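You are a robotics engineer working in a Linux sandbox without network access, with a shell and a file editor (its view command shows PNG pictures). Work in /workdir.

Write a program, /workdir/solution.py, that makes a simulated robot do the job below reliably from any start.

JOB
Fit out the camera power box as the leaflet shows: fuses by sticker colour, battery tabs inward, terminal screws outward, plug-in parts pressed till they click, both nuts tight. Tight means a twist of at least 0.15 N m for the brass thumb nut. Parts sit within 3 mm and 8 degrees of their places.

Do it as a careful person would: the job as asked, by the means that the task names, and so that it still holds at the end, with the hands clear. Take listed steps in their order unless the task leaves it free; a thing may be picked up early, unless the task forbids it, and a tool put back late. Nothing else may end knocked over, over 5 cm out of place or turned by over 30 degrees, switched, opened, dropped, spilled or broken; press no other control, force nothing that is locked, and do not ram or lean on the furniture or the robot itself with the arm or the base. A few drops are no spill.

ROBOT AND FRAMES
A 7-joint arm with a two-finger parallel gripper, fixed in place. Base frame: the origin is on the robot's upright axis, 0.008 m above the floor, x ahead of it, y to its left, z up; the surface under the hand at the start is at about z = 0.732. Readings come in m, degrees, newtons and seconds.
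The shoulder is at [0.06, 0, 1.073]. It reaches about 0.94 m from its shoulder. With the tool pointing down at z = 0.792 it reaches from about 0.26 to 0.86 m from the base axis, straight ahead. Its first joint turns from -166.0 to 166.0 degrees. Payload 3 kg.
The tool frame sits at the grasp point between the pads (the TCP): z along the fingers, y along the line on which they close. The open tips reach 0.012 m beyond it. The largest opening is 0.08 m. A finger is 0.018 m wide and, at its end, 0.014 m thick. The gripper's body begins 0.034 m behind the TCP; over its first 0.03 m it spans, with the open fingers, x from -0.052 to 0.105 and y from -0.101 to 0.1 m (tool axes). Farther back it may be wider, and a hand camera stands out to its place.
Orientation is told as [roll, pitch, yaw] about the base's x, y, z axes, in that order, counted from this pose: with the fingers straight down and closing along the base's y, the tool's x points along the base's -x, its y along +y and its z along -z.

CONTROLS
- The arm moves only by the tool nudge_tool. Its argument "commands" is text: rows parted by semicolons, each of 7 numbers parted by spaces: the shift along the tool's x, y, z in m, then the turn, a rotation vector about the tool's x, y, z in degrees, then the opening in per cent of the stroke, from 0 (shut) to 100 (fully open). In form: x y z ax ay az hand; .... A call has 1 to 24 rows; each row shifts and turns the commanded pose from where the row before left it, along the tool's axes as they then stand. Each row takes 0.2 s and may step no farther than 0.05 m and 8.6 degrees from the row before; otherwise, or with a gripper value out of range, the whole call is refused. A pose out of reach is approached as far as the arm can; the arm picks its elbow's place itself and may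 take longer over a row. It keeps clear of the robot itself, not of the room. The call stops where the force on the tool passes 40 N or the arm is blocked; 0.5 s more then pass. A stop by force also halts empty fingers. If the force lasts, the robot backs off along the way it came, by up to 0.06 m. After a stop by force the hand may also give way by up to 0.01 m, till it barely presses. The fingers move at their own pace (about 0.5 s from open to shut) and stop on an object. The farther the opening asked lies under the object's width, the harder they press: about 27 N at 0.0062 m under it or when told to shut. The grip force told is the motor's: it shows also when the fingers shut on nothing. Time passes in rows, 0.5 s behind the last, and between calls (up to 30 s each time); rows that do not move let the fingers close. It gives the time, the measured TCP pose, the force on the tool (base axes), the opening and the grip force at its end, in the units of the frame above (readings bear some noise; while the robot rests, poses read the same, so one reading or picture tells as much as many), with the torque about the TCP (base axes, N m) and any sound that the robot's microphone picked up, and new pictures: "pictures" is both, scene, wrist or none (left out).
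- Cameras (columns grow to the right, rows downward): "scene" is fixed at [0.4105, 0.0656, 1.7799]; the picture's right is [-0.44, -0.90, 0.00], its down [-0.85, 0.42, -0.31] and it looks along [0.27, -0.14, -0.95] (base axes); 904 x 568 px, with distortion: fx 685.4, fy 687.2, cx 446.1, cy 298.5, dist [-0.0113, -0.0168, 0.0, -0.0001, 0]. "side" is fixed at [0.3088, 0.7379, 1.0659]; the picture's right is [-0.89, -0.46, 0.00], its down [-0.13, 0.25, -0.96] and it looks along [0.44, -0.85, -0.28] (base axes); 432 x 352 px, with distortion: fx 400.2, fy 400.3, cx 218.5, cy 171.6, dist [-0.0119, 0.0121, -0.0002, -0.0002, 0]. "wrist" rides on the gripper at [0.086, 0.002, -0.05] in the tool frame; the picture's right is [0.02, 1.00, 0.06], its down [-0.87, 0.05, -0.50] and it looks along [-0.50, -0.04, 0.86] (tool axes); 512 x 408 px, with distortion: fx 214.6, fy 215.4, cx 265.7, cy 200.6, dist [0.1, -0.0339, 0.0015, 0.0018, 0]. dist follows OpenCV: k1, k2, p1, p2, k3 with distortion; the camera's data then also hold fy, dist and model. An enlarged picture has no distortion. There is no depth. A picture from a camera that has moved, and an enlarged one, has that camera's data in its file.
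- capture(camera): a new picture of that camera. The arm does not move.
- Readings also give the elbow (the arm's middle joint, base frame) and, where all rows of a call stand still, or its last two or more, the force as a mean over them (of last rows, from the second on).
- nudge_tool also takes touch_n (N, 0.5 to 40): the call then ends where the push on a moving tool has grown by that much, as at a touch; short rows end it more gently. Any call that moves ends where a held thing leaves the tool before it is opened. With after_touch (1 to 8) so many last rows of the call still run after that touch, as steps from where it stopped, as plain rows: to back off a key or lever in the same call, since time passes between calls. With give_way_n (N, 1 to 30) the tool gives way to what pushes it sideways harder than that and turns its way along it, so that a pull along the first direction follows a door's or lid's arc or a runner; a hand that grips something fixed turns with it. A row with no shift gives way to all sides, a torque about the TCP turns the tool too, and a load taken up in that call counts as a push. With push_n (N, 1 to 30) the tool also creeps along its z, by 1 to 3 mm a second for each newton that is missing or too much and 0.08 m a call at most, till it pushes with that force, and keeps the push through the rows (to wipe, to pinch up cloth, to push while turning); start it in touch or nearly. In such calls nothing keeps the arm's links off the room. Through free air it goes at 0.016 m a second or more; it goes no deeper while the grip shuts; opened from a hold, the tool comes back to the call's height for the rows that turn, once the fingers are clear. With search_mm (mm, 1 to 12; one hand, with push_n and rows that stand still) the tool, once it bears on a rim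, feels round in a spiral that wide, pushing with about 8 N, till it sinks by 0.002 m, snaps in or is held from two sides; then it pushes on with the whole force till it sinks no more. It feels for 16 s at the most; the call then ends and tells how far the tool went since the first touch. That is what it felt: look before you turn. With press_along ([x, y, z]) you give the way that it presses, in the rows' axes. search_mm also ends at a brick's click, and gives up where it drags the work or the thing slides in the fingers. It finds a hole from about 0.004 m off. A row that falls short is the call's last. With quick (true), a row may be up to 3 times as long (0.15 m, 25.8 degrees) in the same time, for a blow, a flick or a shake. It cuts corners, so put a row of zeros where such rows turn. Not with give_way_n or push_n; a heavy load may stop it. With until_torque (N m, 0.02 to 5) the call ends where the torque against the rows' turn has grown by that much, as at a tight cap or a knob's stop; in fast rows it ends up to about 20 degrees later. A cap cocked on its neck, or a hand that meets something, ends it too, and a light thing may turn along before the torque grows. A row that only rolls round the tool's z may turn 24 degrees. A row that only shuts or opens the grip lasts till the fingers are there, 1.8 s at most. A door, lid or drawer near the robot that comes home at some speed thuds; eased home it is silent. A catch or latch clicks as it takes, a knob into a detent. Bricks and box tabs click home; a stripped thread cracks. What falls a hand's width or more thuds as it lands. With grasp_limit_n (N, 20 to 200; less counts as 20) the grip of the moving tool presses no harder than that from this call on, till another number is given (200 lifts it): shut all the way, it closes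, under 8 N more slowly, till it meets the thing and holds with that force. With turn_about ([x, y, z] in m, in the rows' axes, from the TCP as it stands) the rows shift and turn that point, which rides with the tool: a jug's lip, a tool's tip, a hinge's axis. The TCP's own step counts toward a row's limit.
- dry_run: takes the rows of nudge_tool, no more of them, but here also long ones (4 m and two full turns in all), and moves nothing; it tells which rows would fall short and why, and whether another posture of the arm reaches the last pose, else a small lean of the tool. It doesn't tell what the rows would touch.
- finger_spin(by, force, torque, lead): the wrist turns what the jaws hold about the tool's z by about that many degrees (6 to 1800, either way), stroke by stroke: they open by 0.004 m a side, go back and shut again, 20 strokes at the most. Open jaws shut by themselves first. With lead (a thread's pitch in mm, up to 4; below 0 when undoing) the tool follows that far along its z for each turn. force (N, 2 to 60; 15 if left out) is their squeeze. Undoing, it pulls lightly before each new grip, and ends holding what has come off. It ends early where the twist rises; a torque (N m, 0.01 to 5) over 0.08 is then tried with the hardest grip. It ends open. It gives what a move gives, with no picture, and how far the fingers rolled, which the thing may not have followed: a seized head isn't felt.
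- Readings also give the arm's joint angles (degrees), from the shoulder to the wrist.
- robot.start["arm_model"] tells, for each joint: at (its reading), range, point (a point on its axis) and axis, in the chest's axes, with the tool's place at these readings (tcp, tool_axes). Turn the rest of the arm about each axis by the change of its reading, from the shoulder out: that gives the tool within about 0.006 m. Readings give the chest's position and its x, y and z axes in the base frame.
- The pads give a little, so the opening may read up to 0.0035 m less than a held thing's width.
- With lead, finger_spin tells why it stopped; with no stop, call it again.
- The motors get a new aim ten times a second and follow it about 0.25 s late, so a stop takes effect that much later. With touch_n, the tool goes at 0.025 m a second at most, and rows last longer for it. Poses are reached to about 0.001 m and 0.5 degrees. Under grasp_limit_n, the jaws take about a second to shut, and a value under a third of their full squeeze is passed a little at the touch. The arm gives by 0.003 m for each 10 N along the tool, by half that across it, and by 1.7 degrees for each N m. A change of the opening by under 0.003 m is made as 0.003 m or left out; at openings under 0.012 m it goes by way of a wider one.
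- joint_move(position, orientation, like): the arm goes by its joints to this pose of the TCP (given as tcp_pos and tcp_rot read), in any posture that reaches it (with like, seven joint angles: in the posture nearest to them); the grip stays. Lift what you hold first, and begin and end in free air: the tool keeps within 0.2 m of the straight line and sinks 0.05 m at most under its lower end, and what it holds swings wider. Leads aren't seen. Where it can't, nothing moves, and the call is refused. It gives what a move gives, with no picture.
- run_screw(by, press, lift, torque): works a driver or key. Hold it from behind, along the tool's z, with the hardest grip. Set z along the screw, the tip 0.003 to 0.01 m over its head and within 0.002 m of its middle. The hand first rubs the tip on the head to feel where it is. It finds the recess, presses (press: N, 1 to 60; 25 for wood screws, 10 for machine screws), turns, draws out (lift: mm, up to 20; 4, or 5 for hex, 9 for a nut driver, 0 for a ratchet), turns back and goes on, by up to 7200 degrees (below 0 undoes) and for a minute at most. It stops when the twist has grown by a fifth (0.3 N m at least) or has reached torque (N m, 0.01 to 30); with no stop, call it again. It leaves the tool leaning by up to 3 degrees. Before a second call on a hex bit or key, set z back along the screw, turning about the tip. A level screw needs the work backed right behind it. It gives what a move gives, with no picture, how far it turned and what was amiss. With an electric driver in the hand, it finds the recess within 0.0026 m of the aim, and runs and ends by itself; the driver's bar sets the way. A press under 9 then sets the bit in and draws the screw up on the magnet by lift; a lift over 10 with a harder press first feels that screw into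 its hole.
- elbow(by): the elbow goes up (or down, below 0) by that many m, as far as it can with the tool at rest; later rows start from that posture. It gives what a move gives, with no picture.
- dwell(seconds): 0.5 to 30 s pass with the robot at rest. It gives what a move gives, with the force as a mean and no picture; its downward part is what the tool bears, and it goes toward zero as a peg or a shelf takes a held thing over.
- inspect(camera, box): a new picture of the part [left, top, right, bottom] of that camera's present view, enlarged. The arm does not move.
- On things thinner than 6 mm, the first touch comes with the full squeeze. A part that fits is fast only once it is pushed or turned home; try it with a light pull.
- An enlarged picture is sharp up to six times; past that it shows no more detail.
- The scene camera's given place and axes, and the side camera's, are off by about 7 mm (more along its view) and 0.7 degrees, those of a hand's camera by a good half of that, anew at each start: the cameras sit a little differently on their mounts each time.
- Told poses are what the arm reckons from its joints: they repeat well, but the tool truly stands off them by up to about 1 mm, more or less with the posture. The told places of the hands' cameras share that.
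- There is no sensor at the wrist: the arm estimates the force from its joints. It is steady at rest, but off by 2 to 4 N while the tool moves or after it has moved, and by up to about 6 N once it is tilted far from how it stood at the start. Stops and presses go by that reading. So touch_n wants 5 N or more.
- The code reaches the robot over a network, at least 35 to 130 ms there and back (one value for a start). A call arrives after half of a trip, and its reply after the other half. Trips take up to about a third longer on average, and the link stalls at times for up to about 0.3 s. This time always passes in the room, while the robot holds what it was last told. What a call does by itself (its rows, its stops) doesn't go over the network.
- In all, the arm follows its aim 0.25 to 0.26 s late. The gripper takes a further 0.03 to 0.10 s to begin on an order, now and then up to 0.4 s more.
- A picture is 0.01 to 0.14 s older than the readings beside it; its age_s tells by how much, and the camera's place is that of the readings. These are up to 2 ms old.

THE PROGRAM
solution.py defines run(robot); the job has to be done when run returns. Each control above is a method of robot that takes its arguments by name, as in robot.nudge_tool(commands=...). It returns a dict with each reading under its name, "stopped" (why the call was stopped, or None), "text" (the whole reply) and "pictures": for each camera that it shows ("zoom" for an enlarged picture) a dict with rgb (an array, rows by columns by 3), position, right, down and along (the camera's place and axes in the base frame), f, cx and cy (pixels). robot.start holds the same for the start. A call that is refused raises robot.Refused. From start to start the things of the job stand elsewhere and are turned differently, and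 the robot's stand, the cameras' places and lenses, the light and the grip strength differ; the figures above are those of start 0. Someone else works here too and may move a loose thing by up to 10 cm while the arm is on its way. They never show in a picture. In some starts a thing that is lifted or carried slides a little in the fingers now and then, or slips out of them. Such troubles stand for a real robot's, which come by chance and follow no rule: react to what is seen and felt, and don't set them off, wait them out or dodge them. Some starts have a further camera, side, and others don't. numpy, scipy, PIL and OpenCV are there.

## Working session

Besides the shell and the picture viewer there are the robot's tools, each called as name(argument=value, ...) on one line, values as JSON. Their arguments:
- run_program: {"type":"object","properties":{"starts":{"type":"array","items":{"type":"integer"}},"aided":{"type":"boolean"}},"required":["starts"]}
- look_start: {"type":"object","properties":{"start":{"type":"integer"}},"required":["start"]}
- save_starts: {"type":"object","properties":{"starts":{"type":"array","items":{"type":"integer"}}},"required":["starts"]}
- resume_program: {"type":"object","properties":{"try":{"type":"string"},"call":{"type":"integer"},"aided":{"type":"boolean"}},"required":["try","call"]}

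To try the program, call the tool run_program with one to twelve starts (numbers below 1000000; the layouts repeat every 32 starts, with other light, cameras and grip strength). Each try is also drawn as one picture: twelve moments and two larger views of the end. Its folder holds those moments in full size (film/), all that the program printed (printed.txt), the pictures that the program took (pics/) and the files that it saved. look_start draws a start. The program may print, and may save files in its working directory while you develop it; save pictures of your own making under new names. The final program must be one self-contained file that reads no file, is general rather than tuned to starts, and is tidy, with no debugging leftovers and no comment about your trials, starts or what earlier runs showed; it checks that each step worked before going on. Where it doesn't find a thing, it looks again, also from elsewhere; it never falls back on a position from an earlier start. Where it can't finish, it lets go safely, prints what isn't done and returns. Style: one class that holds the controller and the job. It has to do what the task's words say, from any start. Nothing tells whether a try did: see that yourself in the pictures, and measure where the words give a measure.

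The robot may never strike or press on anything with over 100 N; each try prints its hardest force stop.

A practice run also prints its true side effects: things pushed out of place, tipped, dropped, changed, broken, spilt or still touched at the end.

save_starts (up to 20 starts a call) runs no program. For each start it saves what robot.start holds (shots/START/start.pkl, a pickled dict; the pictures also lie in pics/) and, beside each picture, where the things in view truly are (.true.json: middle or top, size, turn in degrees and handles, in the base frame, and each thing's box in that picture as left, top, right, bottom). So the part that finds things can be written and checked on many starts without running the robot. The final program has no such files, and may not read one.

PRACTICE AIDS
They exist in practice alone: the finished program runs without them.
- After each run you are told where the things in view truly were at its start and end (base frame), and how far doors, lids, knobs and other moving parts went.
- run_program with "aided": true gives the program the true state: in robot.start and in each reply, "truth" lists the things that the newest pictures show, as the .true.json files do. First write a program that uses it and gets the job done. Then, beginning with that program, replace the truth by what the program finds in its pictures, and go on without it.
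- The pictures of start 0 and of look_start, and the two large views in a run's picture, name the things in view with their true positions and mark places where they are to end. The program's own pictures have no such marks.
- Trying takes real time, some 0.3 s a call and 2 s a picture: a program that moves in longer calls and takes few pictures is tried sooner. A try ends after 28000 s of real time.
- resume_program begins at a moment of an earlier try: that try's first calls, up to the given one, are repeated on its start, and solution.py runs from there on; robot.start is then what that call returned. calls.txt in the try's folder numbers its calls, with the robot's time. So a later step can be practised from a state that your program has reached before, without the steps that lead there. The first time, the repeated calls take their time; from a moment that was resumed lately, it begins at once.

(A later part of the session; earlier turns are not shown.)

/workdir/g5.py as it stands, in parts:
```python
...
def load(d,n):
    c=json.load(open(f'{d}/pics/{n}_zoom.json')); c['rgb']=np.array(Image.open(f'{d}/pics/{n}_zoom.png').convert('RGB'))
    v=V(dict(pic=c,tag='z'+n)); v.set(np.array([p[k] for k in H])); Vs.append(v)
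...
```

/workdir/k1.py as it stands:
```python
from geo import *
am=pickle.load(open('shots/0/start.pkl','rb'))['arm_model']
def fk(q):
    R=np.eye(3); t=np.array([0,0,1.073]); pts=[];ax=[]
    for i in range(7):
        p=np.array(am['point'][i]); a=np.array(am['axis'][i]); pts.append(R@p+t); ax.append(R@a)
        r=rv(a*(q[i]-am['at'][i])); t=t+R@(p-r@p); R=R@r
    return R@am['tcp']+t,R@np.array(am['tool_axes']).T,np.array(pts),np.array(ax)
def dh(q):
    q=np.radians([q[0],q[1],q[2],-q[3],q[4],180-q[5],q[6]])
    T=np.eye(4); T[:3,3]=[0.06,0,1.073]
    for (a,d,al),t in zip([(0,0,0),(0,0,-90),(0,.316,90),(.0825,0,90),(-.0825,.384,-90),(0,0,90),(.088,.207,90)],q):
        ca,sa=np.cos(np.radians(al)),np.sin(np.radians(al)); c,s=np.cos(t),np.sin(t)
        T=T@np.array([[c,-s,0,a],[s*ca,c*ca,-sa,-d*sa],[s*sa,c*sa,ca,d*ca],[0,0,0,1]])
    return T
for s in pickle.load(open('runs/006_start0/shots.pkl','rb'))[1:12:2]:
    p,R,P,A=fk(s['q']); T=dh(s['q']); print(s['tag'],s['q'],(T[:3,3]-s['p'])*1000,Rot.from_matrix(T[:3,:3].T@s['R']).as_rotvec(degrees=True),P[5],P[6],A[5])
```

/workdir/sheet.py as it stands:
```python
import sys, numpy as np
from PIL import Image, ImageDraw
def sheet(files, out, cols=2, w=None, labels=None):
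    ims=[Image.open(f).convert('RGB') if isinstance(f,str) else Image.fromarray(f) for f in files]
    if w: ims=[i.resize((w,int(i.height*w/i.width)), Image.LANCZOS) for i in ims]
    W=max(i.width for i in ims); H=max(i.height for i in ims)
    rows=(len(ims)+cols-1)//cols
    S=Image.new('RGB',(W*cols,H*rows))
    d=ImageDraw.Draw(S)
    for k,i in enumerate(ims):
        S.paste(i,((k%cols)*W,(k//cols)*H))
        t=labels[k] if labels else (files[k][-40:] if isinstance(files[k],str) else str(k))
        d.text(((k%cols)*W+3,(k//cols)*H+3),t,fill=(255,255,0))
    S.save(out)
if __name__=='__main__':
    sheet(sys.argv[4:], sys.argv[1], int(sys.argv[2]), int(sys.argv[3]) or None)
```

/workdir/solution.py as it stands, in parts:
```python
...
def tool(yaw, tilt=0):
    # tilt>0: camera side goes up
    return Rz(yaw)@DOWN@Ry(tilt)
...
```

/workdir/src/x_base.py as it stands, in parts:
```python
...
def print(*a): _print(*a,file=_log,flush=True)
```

View /workdir/v/a.png

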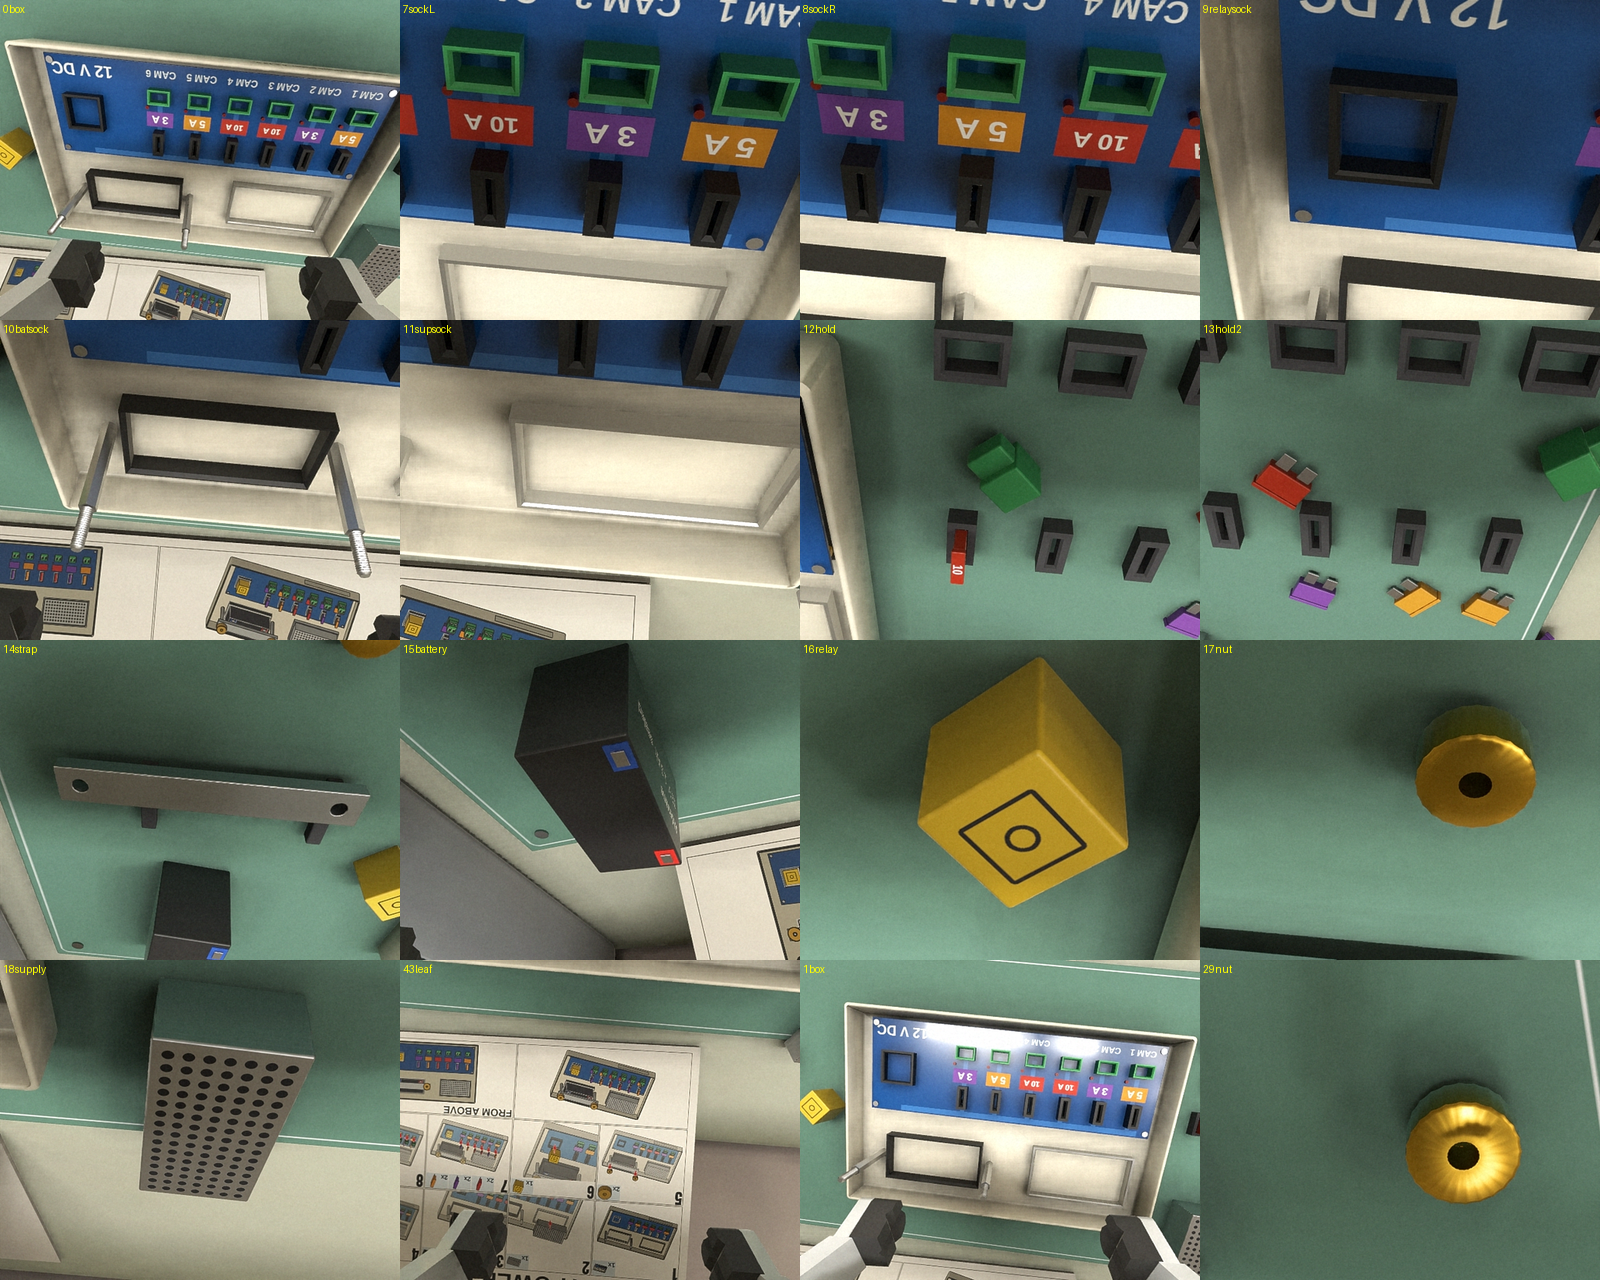

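View /workdir/v/b.png

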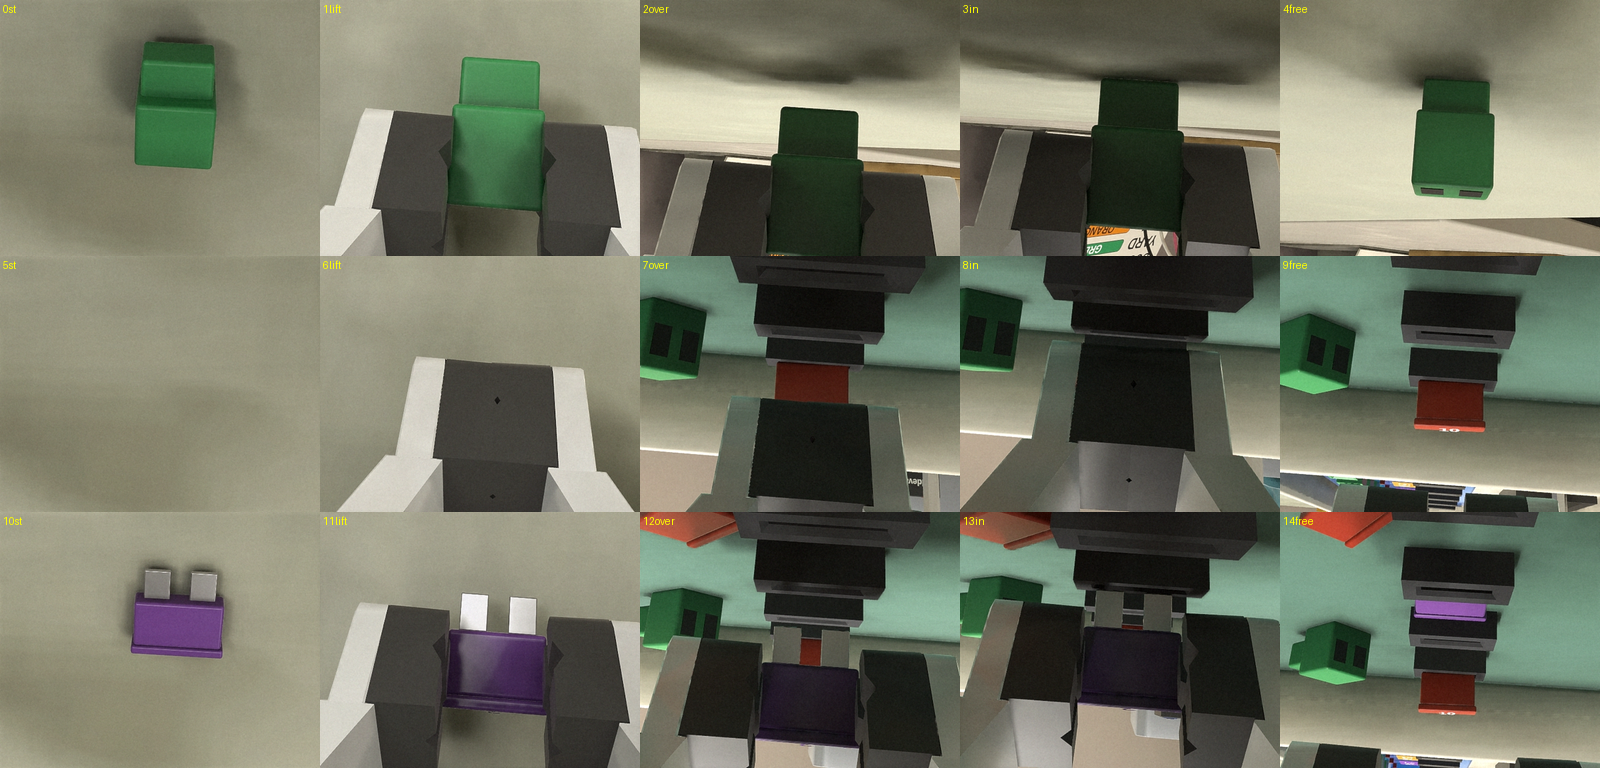

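save_starts(starts=[32,33,34,35,36,37,38,39,40,41,42,43,44,45,46,47])

```text
shots/32: start.pkl, pics/000_scene.true.json, pics/000_wrist.true.json, pics/000_side.true.json
shots/33: start.pkl, pics/000_scene.true.json, pics/000_wrist.true.json, pics/000_side.true.json
shots/34: start.pkl, pics/000_scene.true.json, pics/000_wrist.true.json, pics/000_side.true.json
shots/35: start.pkl, pics/000_scene.true.json, pics/000_wrist.true.json, pics/000_side.true.json
shots/36: start.pkl, pics/000_scene.true.json, pics/000_wrist.true.json, pics/000_side.true.json
shots/37: start.pkl, pics/000_scene.true.json, pics/000_wrist.true.json, pics/000_side.true.json
shots/38: start.pkl, pics/000_scene.true.json, pics/000_wrist.true.json, pics/000_side.true.json
shots/39: start.pkl, pics/000_scene.true.json, pics/000_wrist.true.json, pics/000_side.true.json
shots/40: start.pkl, pics/000_scene.true.json, pics/000_wrist.true.json, pics/000_side.true.json
shots/41: start.pkl, pics/000_scene.true.json, pics/000_wrist.true.json, pics/000_side.true.json
shots/42: start.pkl, pics/000_scene.true.json, pics/000_wrist.true.json, pics/000_side.true.json
shots/43: start.pkl, pics/000_scene.true.json, pics/000_wrist.true.json, pics/000_side.true.json
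shots/44: start.pkl, pics/000_scene.true.json, pics/000_wrist.true.json, pics/000_side.true.json
shots/45: start.pkl, pics/000_scene.true.json, pics/000_wrist.true.json, pics/000_side.true.json
shots/46: start.pkl, pics/000_scene.true.json, pics/000_wrist.true.json, pics/000_side.true.json
shots/47: start.pkl, pics/000_scene.true.json, pics/000_wrist.true.json, pics/000_side.true.json
```

```bash
cd /workdir && df -h . | tail -1 && python -c "
import pickle,json,glob
from sheet import sheet
n=list(range(16))+[32,33,34,35]
S=[pickle.load(open(f'shots/{i}/start.pkl','rb')) for i in n]
sheet([s['pictures']['wrist']['rgb'] for s in S],'v/a.png',5,360,[str(i) for i in n])
for i,s in zip(n,S): print(i,s['tcp_pos'],s['tcp_rot'],s['finger_gap'],s['chest position'])
for i in (0,32):
    print([(t['name'][:6],t['centre'],t['yaw']) for t in json.load(open(glob.glob(f'shots/{i}/pics/*scene*.true.json')[0]))['things'][:5]])
"
```

```text
/dev/vda        252G  1.7G   80G   3% /
0 [0.434, 0.064, 1.0529] [0.0, 0.0, 0.0] 0.0801 [-0.0, -0.0, 1.073]
1 [0.1628, 0.4691, 1.0588] [0.0, 0.0, 0.0] 0.08 [0.0001, 0.0001, 1.0728]
2 [0.419, 0.3713, 0.9856] [0.0, 0.0, 0.0] 0.08 [-0.0001, -0.0, 1.073]
3 [0.2968, -0.2825, 1.0211] [0.0, 0.0, 0.0] 0.0801 [-0.0001, 0.0001, 1.0731]
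4 [0.4351, 0.2148, 1.0154] [0.0, 0.0, 0.0] 0.08 [0.0001, -0.0001, 1.0729]
5 [0.5221, 0.0426, 1.0916] [0.0, 0.0, 0.0] 0.0801 [0.0001, -0.0002, 1.0731]
6 [0.4374, 0.0862, 0.9971] [0.0, 0.0, 0.0] 0.0801 [-0.0001, -0.0001, 1.073]
7 [0.4635, -0.0728, 0.9926] [0.0, 0.0, 0.0] 0.08 [0.0001, -0.0003, 1.073]
8 [0.5086, -0.1379, 1.0481] [0.0, 0.0, 0.1] 0.0801 [-0.0, -0.0001, 1.0731]
9 [0.3516, 0.1611, 1.0422] [0.0, 0.1, 0.0] 0.0801 [-0.0002, 0.0001, 1.073]
10 [0.4234, 0.0281, 0.995] [0.0, 0.0, 0.0] 0.08 [0.0001, 0.0002, 1.0729]
11 [0.3883, 0.2912, 1.0485] [0.1, -0.1, 0.0] 0.08 [0.0002, 0.0001, 1.0729]
12 [0.4343, -0.2159, 0.9948] [0.0, 0.0, 0.0] 0.0801 [-0.0001, 0.0001, 1.0729]
13 [0.4254, 0.0261, 1.0701] [0.0, 0.1, -0.1] 0.0801 [0.0, 0.0, 1.073]
14 [0.3646, 0.3202, 1.0893] [-0.1, -0.1, 0.2] 0.0801 [0.0001, 0.0001, 1.0728]
15 [0.4186, -0.3513, 1.0279] [0.0, 0.0, 0.0] 0.08 [-0.0001, 0.0001, 1.0729]
32 [0.3745, -0.0571, 1.0821] [0.0, 0.0, -0.1] 0.0801 [0.0, -0.0, 1.073]
33 [0.3768, 0.2388, 1.0688] [0.0, 0.0, 0.1] 0.0799 [-0.0001, 0.0, 1.0729]
34 [0.3763, 0.3069, 1.0407] [0.1, -0.1, -0.1] 0.08 [-0.0, -0.0001, 1.0731]
35 [0.3427, -0.3868, 1.0419] [-0.1, 0.0, 0.0] 0.08 [-0.0001, 0.0001, 1.073]
[('stand-', [0.741, -0.416, 0.766], 170.0), ('batter', [0.628, -0.403, 0.753], 87.0), ('orange', [0.733, 0.228, 0.744], -131.0), ('termin', [0.54, 0.314, 0.739], 101.0), ('purple', [0.777, 0.293, 0.741], 87.0)]
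[('stand-', [0.741, -0.416, 0.766], 170.0), ('batter', [0.628, -0.403, 0.753], 87.0), ('orange', [0.733, 0.228, 0.744], -131.0), ('termin', [0.54, 0.314, 0.739], 101.0), ('purple', [0.777, 0.293, 0.741], 87.0)]
```

View /workdir/v/a.png

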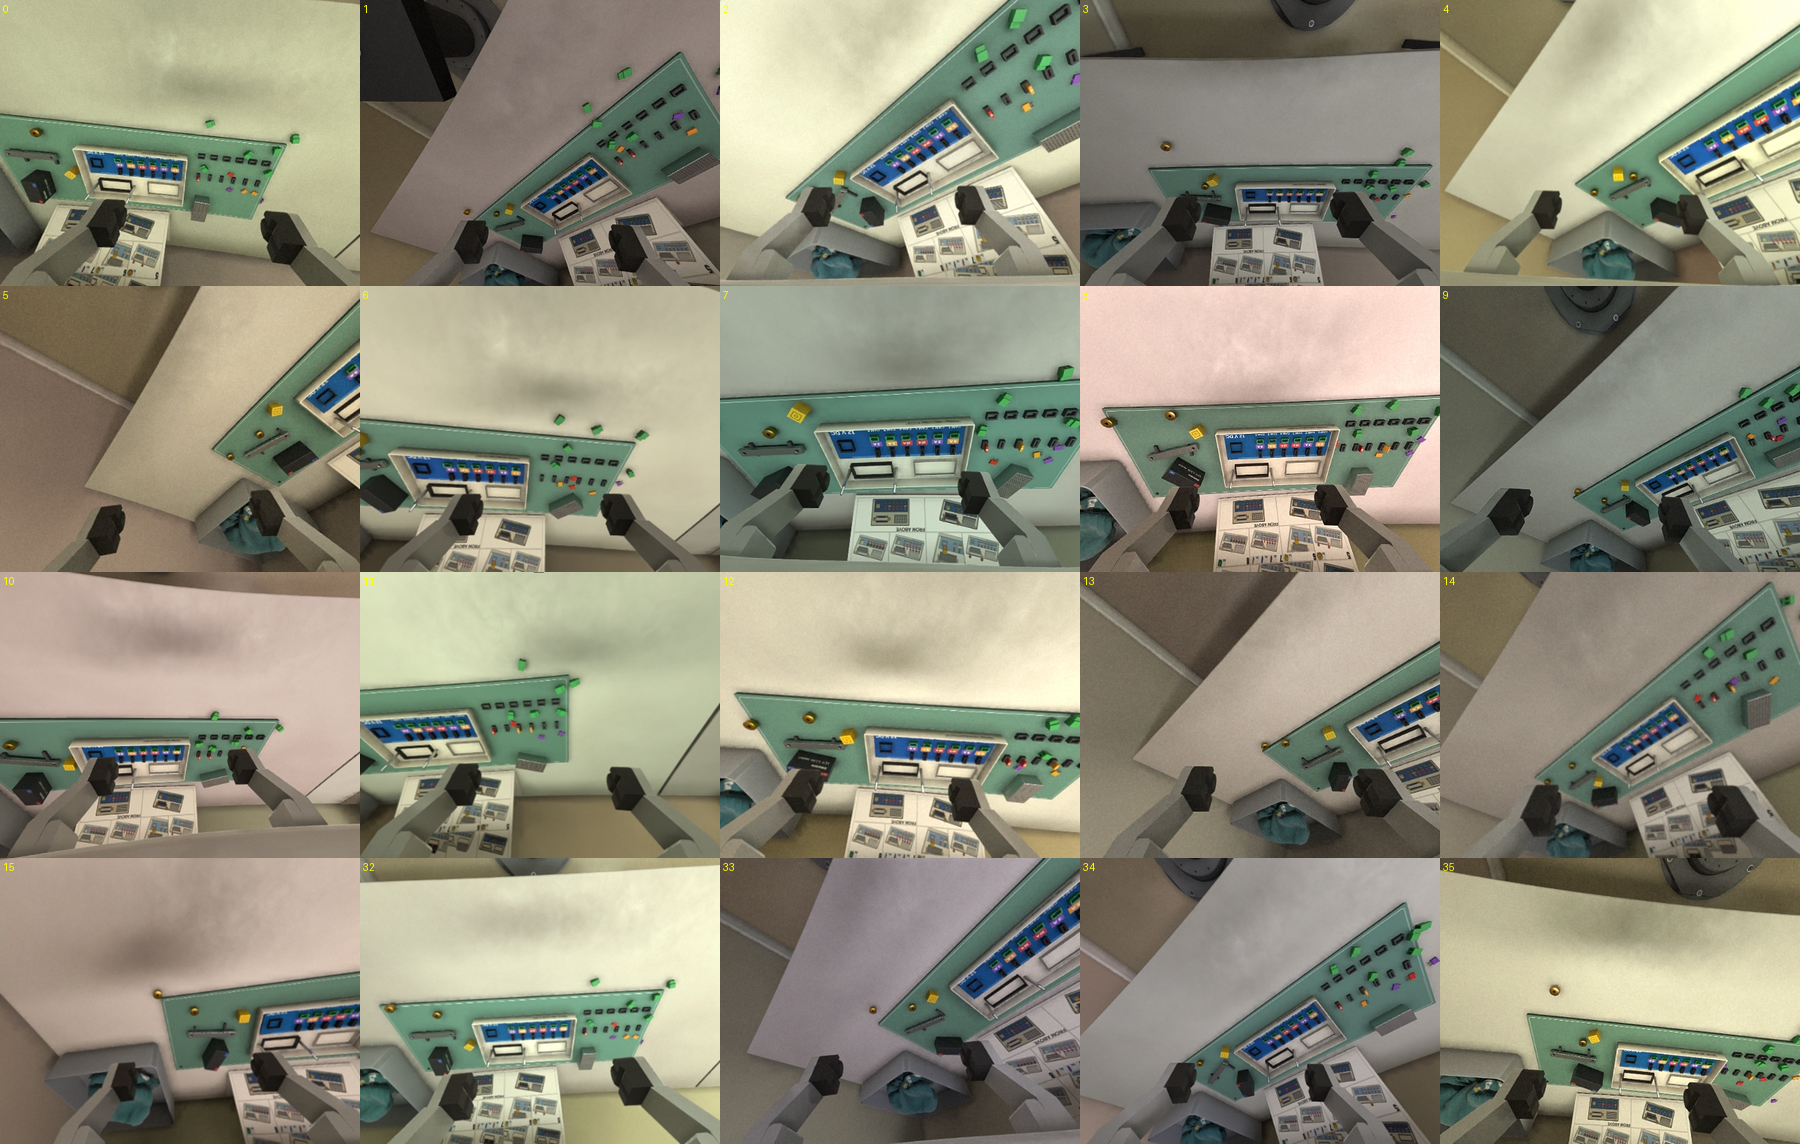

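```bash
mkdir -p /workdir/s /workdir/old && cd /workdir && mv g?.py k1.py p?.pkl old/ && cat > s/00_head.py <<'EOF'
"""Fits out the camera power box.

Lengths are in mm, angles in degrees, and poses are 4 x 4 matrices in the base frame.
The box frame has its origin in the middle of the sticker row on top of the board, x to the
right and y to the back. Sizes are nominal; the kit's true scale is measured at run time.
"""
import itertools
from types import SimpleNamespace as Record

import cv2
import numpy as np
from scipy.optimize import least_squares
from scipy.spatial import cKDTree
from scipy.spatial.transform import Rotation

X, Y, Z = np.eye(3)
DOWN = np.diag([-1.0, 1.0, -1.0])
SHOULDER = np.array([60.0, 0.0, 1073.0])
CORNERS = np.array(list(itertools.product((-1.0, 1.0), repeat=3)))


# ------------------------------------------------------------------------------ geometry

def norm(v):
    return np.linalg.norm(v, axis=-1)


def unit(v):
    return v / np.maximum(norm(v), 1e-9)[..., None]


def rot(vector):
    return Rotation.from_rotvec(np.array(vector, float), degrees=True).as_matrix()


def rotvec(matrix):
    return Rotation.from_matrix(np.array(matrix[..., :3, :3])).as_rotvec(degrees=True)


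def angle(a, b):
    return np.degrees(np.arccos(np.clip(np.sum(unit(a) * unit(b), -1), -1, 1)))


def bearing(v):
    return np.degrees(np.arctan2(v[..., 1], v[..., 0]))


def swing(a, b):
    """The rotation vector of the shortest turn from direction a to direction b."""
    return unit(np.cross(a, b)) * angle(a, b)[..., None]


def pose(place=(0, 0, 0), axes=np.eye(3)):
    place = np.asarray(place, float)
    result = np.zeros(np.broadcast_shapes(place.shape[:-1], axes.shape[:-2]) + (4, 4))
    result[..., :3, :3], result[..., :3, 3], result[..., 3, 3] = axes[..., :3, :3], place, 1
    return result


def inv(frame):
    return np.linalg.inv(frame)


def apply(frame, points):
    return np.asarray(points, float) @ frame[:3, :3].T + frame[:3, 3]


def shifted(frame, by):
    return pose(frame[..., :3, 3] + by, frame)


def tool_axes(yaw, tilt=0.0, roll=0.0):
    """Fingers down, camera toward -x at yaw 0; a positive tilt raises the camera."""
    return rot(Z * yaw) @ DOWN @ rot(Y * tilt) @ rot(X * roll)


def heading(frame):
    """A tool pose's lean, and its yaw counted within the range of the last joint."""
    lean = swing(-Z, frame[..., :3, 2])
    yaw = bearing(-np.einsum('...ij,...j->...i', rot(-lean), frame[..., :3, 0]))
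    lowest = bearing(frame[..., :3, 3] - SHOULDER) - 135
    return lean, (yaw - lowest) % 360 + lowest


def between(start, end, step=45.0, turn=8.0):
    """Tool poses on the straight way from start to end."""
    (lean0, yaw0), (lean1, yaw1) = heading(start), heading(end)
    shift = end[:3, 3] - start[:3, 3]
    turning = np.hypot(yaw1 - yaw0, 1.3 * norm(lean1 - lean0))
    count = int(np.ceil(max(1, norm(shift) / step, turning / turn)))
    while True:
        t = np.linspace(0, 1, count + 1)[:, None]
        axes = rot(lean0 + t * (lean1 - lean0)) @ rot(Z * (yaw0 + t * (yaw1 - yaw0))) @ DOWN
        if norm(rotvec(inv(axes[:-1]) @ axes[1:])).max() < 1.05 * turn:
            return pose(start[:3, 3] + t * shift, axes)[1:]
        count += 1


def reachable(frames):
    """Whether the arm takes these tool poses with its elbow up and its wrist within range."""
    along = frames[..., :3, 2]
    flange = frames[..., :3, 3] - 207 * along - SHOULDER
    forearm = unit(flange)
    for _ in range(4):
        offset = unit(forearm - along * np.sum(forearm * along, -1)[..., None])
        wrist = flange - 88 * offset
        span = norm(wrist)
        bend = np.arccos(np.clip((span ** 2 + 392.8 ** 2 - 326.6 ** 2) / (2 * span * 392.8), -1, 1))
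        slope = (np.arcsin(wrist[..., 2] / span) - bend - np.radians(12.1))[..., None]
        forearm = unit(wrist * (1, 1, 0)) * np.cos(slope) + Z * np.sin(slope)
    last_joint = bearing(-np.einsum('...ji,...j->...i', frames[..., :3, :3], offset))
    in_range = np.abs((last_joint + 135) % 360 - 180) < 155
    return (span < 704) & (span > 270) & in_range & (angle(forearm, along) > 18) & (np.sum(offset * wrist, -1) > 0)


# A set of blocks is an array (n, 3, 5): three axes, the centre and the half sizes of each.

def block(x, y, width, depth, bottom, top):
    centre, half = (x, y, (top + bottom) / 2), (width / 2, depth / 2, (top - bottom) / 2)
    return np.column_stack([np.eye(3), centre, half])[None]


def frame_blocks(x, y, width, depth, bottom, top, wall):
    """The four walls of a socket or tray with these outer sizes."""
    return join([block(x + s * (width - wall) / 2, y, wall, depth, bottom, top) for s in (-1, 1)]
                + [block(x, y + s * (depth - wall) / 2, width, wall, bottom, top) for s in (-1, 1)])


def join(sets):
    return np.concatenate([np.zeros((0, 3, 5))] + list(sets))


def scaled(blocks, scale):
    return blocks * (1, 1, 1, scale, scale)


def moved(frames, blocks):
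    """The blocks carried by one pose, or by each of several."""
    frames = frames[..., None, :, :]
    result = frames[..., :3, :3] @ blocks
    result[..., 3] += frames[..., :3, 3]
    result[..., 4] = blocks[..., 4]
    return result


def corners(blocks):
    points = np.einsum('nij,cj,nj->nci', blocks[..., :3], CORNERS, blocks[..., 4]) + blocks[:, None, :, 3]
    return points.reshape(-1, 3)


def clearance(bodies, obstacles, enough=10.0):
    """The gap from each block in bodies to the nearest obstacle, negative where they overlap."""
    flat = bodies.reshape(-1, 3, 5)
    result = np.full(len(flat), enough)
    radius = norm(flat[..., 4])
    for other in obstacles:
        centre, size = (flat[..., 3] - other[:, 3]) @ other[:, :3], other[:, 4]
        near = np.flatnonzero(norm(np.maximum(np.abs(centre) - size, 0)) - radius < result)
        centre, half, axes = centre[near], flat[near, :, 4], flat[near, :, :3].swapaxes(1, 2) @ other[:, :3]
        gap = (np.abs(centre) - size - np.einsum('nk,nki->ni', half, np.abs(axes))).max(1)
        close = gap < result[near]
        if close.any():
            near, centre, half, axes, gap = near[close], centre[close], half[close], axes[close], gap[close]
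            ways = np.concatenate([axes] + [unit(np.cross(axes, e + 1e-5)) for e in np.eye(3)], 1)
            extent = np.einsum('nwk,nk->nw', np.abs(ways @ axes.swapaxes(1, 2)), half) + np.abs(ways) @ size
            gap = np.maximum(gap, (np.abs(np.einsum('nwi,ni->nw', ways, centre)) - extent).max(1))
            result[near] = np.minimum(result[near], gap)
    return result.reshape(bodies.shape[:-2])


def hidden(points, eye, blocks):
    """Whether a block stands between each point and the eye."""
    start = np.einsum('bij,pbi->pbj', blocks[..., :3], points[:, None] - blocks[..., 3])
    way = np.einsum('bij,pi->pbj', blocks[..., :3], eye - points) + 1e-9
    reach = np.sign(way) * (blocks[..., 4] - 0.05)
    enter, leave = ((-reach - start) / way).max(-1), ((reach - start) / way).min(-1)
    return ((enter < leave) & (leave > 0) & (enter < 1)).any(-1)


def hand_blocks(opening):
    """The gripper in the tool frame: finger tips, finger stems, body, bracket, wrist and camera."""
    tips = [block(0, s * (opening / 2 + 7), 17.5, 14, -7, 12) for s in (-1, 1)]
    stems = [block(0, s * (opening / 2 + 16), 21, 22, -34, -9) for s in (-1, 1)]
    body = [block(0, 0, 44, 204, -50, -34), block(0, 0, 62, 204, -105, -50), block(-40, 0, 24, 32, -88, -45),
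            block(0, 0, 110, 110, -260, -105), moved(pose((96, 0, -66), rot(Y * -34)), block(0, 0, 27, 40, -14, 14))]
    return join(tips + stems + body)


# A set of edges is an array (n, 4, 3): a point, the edge's direction and the normals of its two faces.

def rectangle(x, y, width, depth):
    return np.array([(-1, -1), (1, -1), (1, 1), (-1, 1)]) * (width / 2, depth / 2) + (x, y)


def circle(x, y, radius, count=24):
    turn = np.arange(count) * 2 * np.pi / count
    return np.column_stack([np.cos(turn), np.sin(turn)]) * radius / np.cos(np.pi / count) + (x, y)


def line_edges(start, end, normals, spacing):
    count = max(1, round(norm(end - start) / spacing))
    return np.array([[start + (end - start) * (i + 0.7) / (count + 0.4), unit(end - start), *normals]
                     for i in range(count)])


def outline_edges(outline, height, spacing, face=Z):
    points = np.column_stack([outline, np.full(len(outline), float(height))])
    return np.concatenate([line_edges(a, b, (face, unit(np.cross(b - a, Z))), spacing)
                           for a, b in zip(points, np.roll(points, -1, 0))])


def block_edges(blocks, spacing):
    edges = []
    for centre, half in zip(blocks[..., 3], blocks[..., 4]):
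        for (a, b, c), i, j in itertools.product(((X, Y, Z), (Y, Z, X), (Z, X, Y)), (-1, 1), (-1, 1)):
            if half @ a > 1:
                middle = centre + (i * b + j * c) * half
                edges.append(line_edges(middle - a * half, middle + a * half, (i * b, j * c), spacing))
    return np.concatenate(edges)


# ------------------------------------------------------------------------------ pictures

def project(view, points):
    local = apply(inv(view.eye), points)
    return local[..., :2] / np.maximum(local[..., 2:], 1) * view.f + view.centre


def rays(view, pixels):
    flat = (np.asarray(pixels, float) - view.centre) / view.f
    return unit(np.concatenate([flat, np.ones_like(flat[..., :1])], -1) @ view.eye[:3, :3].T)


def on_level(view, pixels, height):
    way = rays(view, pixels)
    return view.eye[:3, 3] + way * (height - view.eye[2, 3]) / np.minimum(way[..., 2:], -0.05)


def in_picture(view, pixels, margin=3):
    return ((pixels > margin) & (pixels < np.array(view.rgb.shape[1::-1]) - 1 - margin)).all(-1)


def sample(image, pixels):
    pixels = np.clip(np.rint(pixels), 0, np.array(image.shape[1::-1]) - 1).astype(int)
    return image[pixels[..., 1], pixels[..., 0]]


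def blobs(view, mask, height):
    """The patches of a mask, measured as if they lay at this height."""
    found = []
    for contour in cv2.findContours(mask.astype(np.uint8), cv2.RETR_EXTERNAL, cv2.CHAIN_APPROX_SIMPLE)[0]:
        if cv2.contourArea(contour) >= 12:
            hull = on_level(view, cv2.convexHull(contour)[:, 0], height)[:, :2].astype(np.float32)
            moments = cv2.moments(hull)
            centre = np.array([moments['m10'] / moments['m00'], moments['m01'] / moments['m00'], height])
            found.append(Record(centre=centre, area=moments['m00'], hull=hull, sides=sorted(cv2.minAreaRect(hull)[1]),
                                whole=in_picture(view, contour[:, 0], 1).all()))
    return found


def edge_keys(pixels, normals, weight):
    """Search keys that bring edges together which are near each other and run alike."""
    twice = 2 * np.arctan2(normals[:, 1], normals[:, 0])
    return np.column_stack([pixels, weight * np.cos(twice), weight * np.sin(twice)])


def find_edges(view, mask=None):
    """Index the picture's edge points, leaving out grain and small dots."""
    def direction(tensor, blur):
        xx, xy, yy = cv2.split(cv2.GaussianBlur(tensor, (0, 0), blur))
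        return np.arctan2(2 * xy, xx - yy) / 2, np.hypot(2 * xy, xx - yy) / (xx + yy + 1e-6)

    image = cv2.GaussianBlur(view.rgb.astype(np.float32), (0, 0), 0.9)
    gx, gy = cv2.Scharr(image, -1, 1, 0) / 32, cv2.Scharr(image, -1, 0, 1) / 32
    tensor = np.dstack([np.einsum('ijk,ijk->ij', a, b) for a, b in ((gx, gx), (gx, gy), (gy, gy))])
    strength = np.sqrt(tensor[..., 0] + tensor[..., 2])
    turn, straightness = direction(tensor, 1.2)[0], direction(tensor, 3.0)[1]
    nx, ny = np.cos(turn), np.sin(turn)
    rows, columns = np.indices(turn.shape, np.float32)
    ahead, behind = (cv2.remap(strength, columns + s * nx, rows + s * ny, cv2.INTER_LINEAR) for s in (1, -1))
    keep = (strength > np.maximum(ahead, behind)) & (strength > max(1.0, 1.8 * np.median(strength)))
    keep &= straightness > 0.55
    if mask is not None:
        keep &= mask
    offset = (ahead - behind)[keep] / (2 * (2 * strength - ahead - behind)[keep] + 1e-6)
    normals = np.column_stack([nx[keep], ny[keep]])
    view.points = np.column_stack([columns[keep], rows[keep]]) + normals * offset[:, None]
    view.points, normals = np.vstack([view.points, (-1e4, -1e4)]), np.vstack([normals, (1, 0)])
    view.tree = cKDTree(edge_keys(view.points, normals, 14))


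def match_edges(view, frames, edges):
    """Pair a model's edges, in each of several poses, with the nearest edges in the picture."""
    local = inv(view.eye) @ frames
    point, along, first, second = np.einsum('hij,nkj->khni', local[:, :3, :3], edges, optimize=True)
    point = point + local[:, None, :3, 3]
    facing = [np.sum(normal * unit(point), -1) < -0.03 for normal in (first, second)]
    size = np.maximum(point[..., 2], 1) / view.f
    pixels = point[..., :2] / size[..., None] + view.centre
    across = np.cross(point, along)
    across /= np.maximum(norm(across[..., :2]), 1e-9)[..., None]
    shown = (facing[0] | facing[1]) & in_picture(view, pixels)
    distance, nearest = np.zeros(shown.shape), np.zeros(shown.shape, int)
    distance[shown], nearest[shown] = view.tree.query(edge_keys(pixels[shown], across[shown], 14), eps=0.3)
    target = view.points[nearest]
    weight = shown * np.where(facing[0] & facing[1], 0.4, 1.0) * norm(np.cross(unit(point), along))
    return Record(weight=weight, target=target, normal=across[..., :2], across=across @ view.eye[:3, :3].T,
                  error=np.sum((target - pixels) * across[..., :2], -1) * size, distance=distance, size=size)

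EOF
cat > s/05_kit.py <<'EOF'

# ------------------------------------------------------------------------------ the kit

PITCH = 34.0
COLUMNS = (np.arange(6) - 2.5) * PITCH

EOF
cat > s/10_control.py <<'EOF'

class PowerBoxFitter:
    """The arm's controller and the job. A step that goes wrong raises RuntimeError and is tried anew."""

    def __init__(self, robot):
        self.robot = robot
        self.sounds = ''
        self.read(robot.start)
        self.aim, self.opening = self.tool.copy(), 80.0
        self.mount = inv(self.tool) @ self.camera_pose(robot.start['pictures']['wrist'])
        self.lens = robot.start['pictures']['wrist']
        self.mount_error = np.eye(4)
        self.box, self.scale = None, 0.97
        self.fixtures = join([])
        self.parts = []
        self.held = None

    # -------------------------------------------------------------------------- controller

    def read(self, reply):
        axes = Rotation.from_euler('xyz', reply['tcp_rot'], degrees=True).as_matrix() @ DOWN
        self.tool = pose(np.array(reply['tcp_pos']) * 1000, axes)
        self.gap, self.force = reply['finger_gap'] * 1000, np.array(reply['force'])
        self.sounds += ' '.join(line for line in reply.get('text', '').splitlines() if 'heard' in line)
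        return reply

    def follow(self, path, **options):
        """Take the tool through these poses; returns why it stopped early, or None."""
        for first in range(0, len(path), 24):
            poses = np.array([self.aim, *path[first:first + 24]])
            steps = inv(poses[:-1]) @ poses[1:]
            rows = np.column_stack([steps[:, :3, 3] / 1000, rotvec(steps), np.full(len(steps), self.opening / 0.8)])
            commands = '; '.join(' '.join(f'{value:.6f}' for value in row) for row in rows)
            reply = self.read(self.robot.nudge_tool(commands=commands, **options))
            if reply['stopped']:
                self.aim = self.tool.copy()
                return reply['stopped']
            self.aim = poses[-1]
        return None

    def run_path(self, path):
        stopped = self.follow(path)
        if stopped:
            raise RuntimeError(f'a move was stopped: {stopped}')

    def move(self, target, step=45.0):
        self.run_path(between(self.aim, target, step))

    def set_fingers(self, opening):
        self.opening = float(np.clip(opening, 0, 80))
        self.run_path([self.aim])

    def obstacles(self, but=None):
        return join([self.fixtures] + [part.blocks for part in self.parts if part is not but])

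    def travel(self, target):
        self.run_path([*between(self.aim, target), target])

    # -------------------------------------------------------------------------- camera

    @staticmethod
    def camera_pose(picture):
        axes = np.column_stack([picture['right'], picture['down'], picture['along']])
        return pose(np.array(picture['position']) * 1000, Rotation.from_matrix(axes).as_matrix())

    def photograph(self, point, width):
        """An enlarged wrist picture that shows about this width around the point."""
        lens = self.lens
        local = apply(inv(self.tool @ self.mount @ self.mount_error), point)
        matrix = np.array([[lens['f'], 0, lens['cx']], [0, lens.get('fy', lens['f']), lens['cy']], [0, 0, 1]])
        distortion = np.array(lens.get('dist', np.zeros(5)), float)
        middle = cv2.projectPoints(local[None], np.zeros(3), np.zeros(3), matrix, distortion)[0].ravel()
        size = np.array(lens['rgb'].shape[1::-1], float)
        half = size / 2 * np.clip(width * lens['f'] / local[2] / size[0], 1 / 6, 0.95)
        middle = np.clip(middle, half, size - half)
        window = [float(value) for value in (*(middle - half), *(middle + half))]
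        picture = self.robot.inspect(camera='wrist', box=window)['pictures']['zoom']
        told = self.camera_pose(picture)
        return Record(rgb=np.asarray(picture['rgb']), f=picture['f'], centre=np.array([picture['cx'], picture['cy']]),
                      told=told, eye=told @ self.mount_error, fingers=moved(self.tool, hand_blocks(self.gap)[:4]))

    def viewpoint(self, point, distance, axes, sideways=0.0, forward=22.0):
        """The tool pose from which the camera sees the point clear of the fingers."""
        local = self.mount[:3, 3] + distance * rot(Y * -forward) @ rot(X * sideways) @ Z
        return pose(point - axes @ local, axes)

EOF
cat > s/20_box.py <<'EOF'
    # -------------------------------------------------------------------------- the box

    def in_box(self, x, y, z):
        return apply(self.box, np.stack(np.broadcast_arrays(x, y, z), -1) * self.scale)

    @staticmethod
    def board_in(view, height):
        red, green, blue = cv2.split(cv2.GaussianBlur(view.rgb.astype(np.float32), (0, 0), 1))
        mask = ((blue > 1.6 * red + 10) & (blue > 1.15 * green)).astype(np.uint8)
        mask = cv2.morphologyEx(mask, cv2.MORPH_CLOSE, np.ones((5, 5), np.uint8))
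        found = [b for b in blobs(view, mask, height) if 5000 < b.area < 45000 and norm(b.centre[:2]) < 900]
        return max(found, key=lambda b: b.area, default=None)

    @staticmethod
    def stickers_in(view, height):
        red, green, blue = cv2.split(cv2.GaussianBlur(view.rgb.astype(np.float32), (0, 0), 0.7))
        mask = (red > 1.35 * np.minimum(green, blue) + 8) & (red > green)
        return [b.centre for b in blobs(view, mask, height) if b.whole and 170 < b.area < 480 and b.sides[1] < 32]

    def find_box(self):
        """Sweep the table for the blue board and take the box's rough pose from the six stickers on it."""
        height = 760.0
        ahead = float(np.clip(bearing(self.tool[:3, 3] - SHOULDER), -30, 45))
        for turn in (0, 35, -35, 70, -70, 15, -15):
            point = SHOULDER * X + rot(Z * (ahead + turn)) @ X * 560 + Z * height
            self.travel(self.viewpoint(point, 340, tool_axes(ahead + turn), forward=28))
            board = self.board_in(self.photograph(point, 900), height)
            for tilt in (0, -12) if board else ():
                self.travel(self.viewpoint(board.centre, 290, tool_axes(bearing(board.centre - SHOULDER), tilt), 0, 28))
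                view = self.photograph(board.centre, 430)
                board = self.board_in(view, height) or board
                row = np.array([s for s in self.stickers_in(view, height)
                                if cv2.pointPolygonTest(board.hull, (s[0], s[1]), True) > 15])
                if len(row) == 6:
                    middle = row.mean(0)
                    right = np.linalg.svd(row - middle)[2][0]
                    right *= np.sign(right @ (board.centre - middle))
                    self.box = pose(middle, rot(Z * bearing(right)))
                    return view
        raise RuntimeError('the box was not found')

    def adjust(self, sightings):
        """Fit the box's pose, its scale and the camera's seat to (view, box points, pixels, normals)."""
        def errors(values):
            self.box, self.scale = pose(values[:3], rot(Z * values[3])), values[4] / 100
            self.mount_error = pose(values[5:8], rot(values[8:]))
            found = [(values[4:] - (97, 0, 0, 0, 0, 0, 0)) / (6, 8, 8, 10, 0.8, 0.8, 0.8)]
            for view, points, pixels, normals in sightings:
                view.eye = view.told @ self.mount_error
                found.append(np.sum((project(view, self.in_box(*points.T)) - pixels) * normals, -1))
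            return np.concatenate(found)

        guess = np.r_[self.box[:3, 3], bearing(self.box[:3, 0]), self.scale * 100,
                      self.mount_error[:3, 3], rotvec(self.mount_error)]
        return np.median(np.abs(errors(least_squares(errors, guess, loss='soft_l1', f_scale=0.5).x)))

    def sticker_sightings(self, view):
        centres = self.in_box(COLUMNS, 0, 0)
        for sticker in self.stickers_in(view, self.box[2, 3]):
            column = np.argmin(norm(centres - sticker))
            if norm(centres[column] - sticker) < 15:
                yield view, np.array([X * COLUMNS[column]] * 2), project(view, sticker), np.eye(2)

    def measure_box(self):
        """Look at the board from all round, to place the box and to learn how the camera sits on the hand."""
        views = [self.find_box()]
        sightings = list(self.sticker_sightings(views[0]))
        self.adjust(sightings)
        for yaw, tilt, roll, distance in ((-80, 0, 0, 230), (-20, -15, 0, 200), (0, 25, 0, 250), (0, 0, 20, 220),
                                          (0, 0, -20, 220), (80, 0, 0, 230), (170, 0, 0, 230), (170, 30, 0, 230)):
            axes = tool_axes(bearing(self.box[:3, 1]) + yaw, tilt, roll)
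            target = self.viewpoint(self.in_box(20, 0, 0), distance, axes)
            if reachable(target):
                self.travel(target)
                views.append(self.photograph(self.in_box(20, 0, 0), 300))
                sightings += self.sticker_sightings(views[-1])
                self.adjust(sightings)
        edges = np.concatenate([outline_edges(rectangle(x, 0, 24.2, 14.15), 0, 4) for x in COLUMNS])
        for view in views:
            find_edges(view)
        for tolerance in (4, 2.5, 2):
            sightings = []
            for view in views:
                match = match_edges(view, self.box[None], edges * [[self.scale], [1], [1], [1]])
                good = (match.weight[0] > 0) & (match.distance[0] < tolerance)
                sightings.append((view, edges[good, 0], match.target[0, good], match.normal[0, good]))
            error = self.adjust(sightings)
        return views, error, [len(s[1]) for s in sightings]

EOF
cat > s/99_tail.py <<'EOF'

def run(robot):
    PowerBoxFitter(robot).run()
EOF
cat > s/x_gather.py <<'EOF'

import pickle, time
np.set_printoptions(precision=2, suppress=True, linewidth=200)
_log=open('log.txt','w')
def log(*a): print(*a,file=_log,flush=True)
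class Spy:
    def __init__(s,r): s.r=r; s.start=r.start; s.Refused=r.Refused; s.truth={}; s.note(r.start)
    def note(s,d):
        for t in d.get('truth') or []: s.truth[t['name']+str(np.round(t['centre'][:2],2))]=t
    def __getattr__(s,n):
        def f(**k):
            d=getattr(s.r,n)(**k); s.note(d); s.last=d; return d
        return f
def run(robot):
    t0=time.time(); r=Spy(robot); j=PowerBoxFitter(r)
    views,err,n=j.measure_box()
    log('box',j.box[:3,3],bearing(j.box[:3,0]),j.scale,j.mount_error[:3,3],rotvec(j.mount_error),err,n,time.time()-t0)
    for v in views: del v.tree
    D=dict(cal=views,box=j.box,scale=j.scale,me=j.mount_error,mount=j.mount,survey=[],looks=[],touch=[])
    yaw=bearing(j.box[:3,1])
    for x,y in ((300,60),(300,-70),(30,-130),(-250,-110),(-250,80)):
        P=j.in_box(x,y,-14); a=bearing(P-SHOULDER)
        for tilt in (0,-10,-20,-30):
            T=j.viewpoint(P,290,tool_axes(a,tilt),0,25)
            if reachable(T): break
        j.travel(T); D['survey'].append(j.photograph(P,400))
    def look(name,P,width,dist,t=None):
        a=bearing(P-SHOULDER)
        for tilt,fw in ((5,22),(0,25),(0,35),(-10,35),(-20,35),(-30,35)):
            T=np.array([j.viewpoint(P,dist-tilt*1.5+(fw-22)*1.5,tool_axes(a,tilt),s,fw) for s in (-18,18)])
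            if reachable(T).all(): break
        else: log('unreach',name); return
        vs=[]
        for q in T:
            j.travel(q); vs.append(j.photograph(P,width))
            if norm(j.tool[:3,3]-q[:3,3])>0.8: log('off',name,j.tool[:3,3]-q[:3,3])
        D['looks'].append(dict(name=name,views=vs,truth=t,P=P))
    for t in sorted(r.truth.values(),key=lambda t:-np.arctan2(t['centre'][1],t['centre'][0])):
        big=max(t['size'])>0.05
        if max(t['size'])<0.2: look(t['name'],np.array(t['centre'])*1000,220 if big else 80,200 if big else 165,t)
    for x in (-195,-300): look('holders',j.in_box(x,-10,-6),190,190)
    j.opening=0
    for x,y,z in ((0,-92,-14),(30,-200,-24)):
        T=pose(j.in_box(x,y,z)+Z*20,tool_axes(yaw+90))
        j.travel(shifted(T,Z*80)); j.travel(T)
        s=j.follow(between(j.aim,shifted(T,-Z*14),1.5),touch_n=6); a=j.tool[2,3],j.force[2]
        j.read(r.dwell(seconds=0.5)); log('touch',a,j.tool[2,3],j.force,j.tool[2,3]-12-j.box[2,3]); D['touch'].append(j.tool[2,3])
        j.move(shifted(j.aim,Z*40)); j.move(j.aim); j.move(j.aim); log('drift',j.tool[:3,3]-j.aim[:3,3]); j.aim=j.tool.copy()
    pickle.dump(D,open('data.pkl','wb')); log('time',time.time()-t0)
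EOF
cat s/00_head.py s/05_kit.py s/10_control.py s/20_box.py s/x_gather.py > solution.py && python -c "
from solution import *
for y in range(-150,240,30): print(y,reachable(pose((600,0,800),tool_axes(y))),end='; ')
print([ (r,reachable(pose((r,0,792),tool_axes(0)))) for r in (300,350,400,820,840,850,860)])
import pickle; print(pickle.load(open('shots/0/start.pkl','rb'))['arm_model']['range'])"
```

```text
-150 False; -120 False; -90 True; -60 True; -30 True; 0 True; 30 True; 60 True; 90 True; 120 True; 150 True; 180 True; 210 False; [(300, np.False_), (350, np.False_), (400, np.False_), (820, np.True_), (840, np.True_), (850, np.False_), (860, np.False_)]
[[-164.0, 164.0], [-99.0, 99.0], [-164.0, 164.0], [6.0, 174.0], [-164.0, 164.0], [-33.0, 179.0], [-209.0, 119.0]]
```

```bash
cd /workdir && python - <<'EOF'
s=open('s/00_head.py').read()
a=s.index('def reachable'); b=s.index('# A set of blocks')
s=s[:a]+'''def reachable(frames):
    """Whether the arm takes these tool poses with its elbow up and its wrist within range."""
    along = frames[..., :3, 2]
    flange = frames[..., :3, 3] - 207 * along - SHOULDER
    outward = forearm = unit(flange * (1, 1, 0))
    upright = angle(along, -Z) < 7
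    for _ in range(4):
        leading = np.where(upright[..., None], outward, forearm)
        offset = unit(leading - along * np.sum(leading * along, -1)[..., None])
        wrist = flange - 88 * offset
        span = norm(wrist)
        bend = np.arccos(np.clip((span ** 2 + 392.8 ** 2 - 326.6 ** 2) / (2 * span * 392.8), -1, 1))
        slope = (np.arcsin(wrist[..., 2] / span) - bend - np.radians(12.1))[..., None]
        forearm = unit(wrist * (1, 1, 0)) * np.cos(slope) + Z * np.sin(slope)
    last_joint = bearing(-np.einsum('...ji,...j->...i', frames[..., :3, :3], offset))
    in_range = np.abs((last_joint + 135) % 360 - 180) < 155
    bent = (angle(forearm, along) > 18) & (np.sum(offset * outward, -1) > 0.1)
    return (span < 704) & (norm(wrist[..., :2]) > 170) & in_range & (upright | bent)


'''+s[b:]
open('s/00_head.py','w').write(s)
EOF
cat s/00_head.py s/05_kit.py s/10_control.py s/20_box.py s/x_gather.py > solution.py
```

```text
(no output)
```

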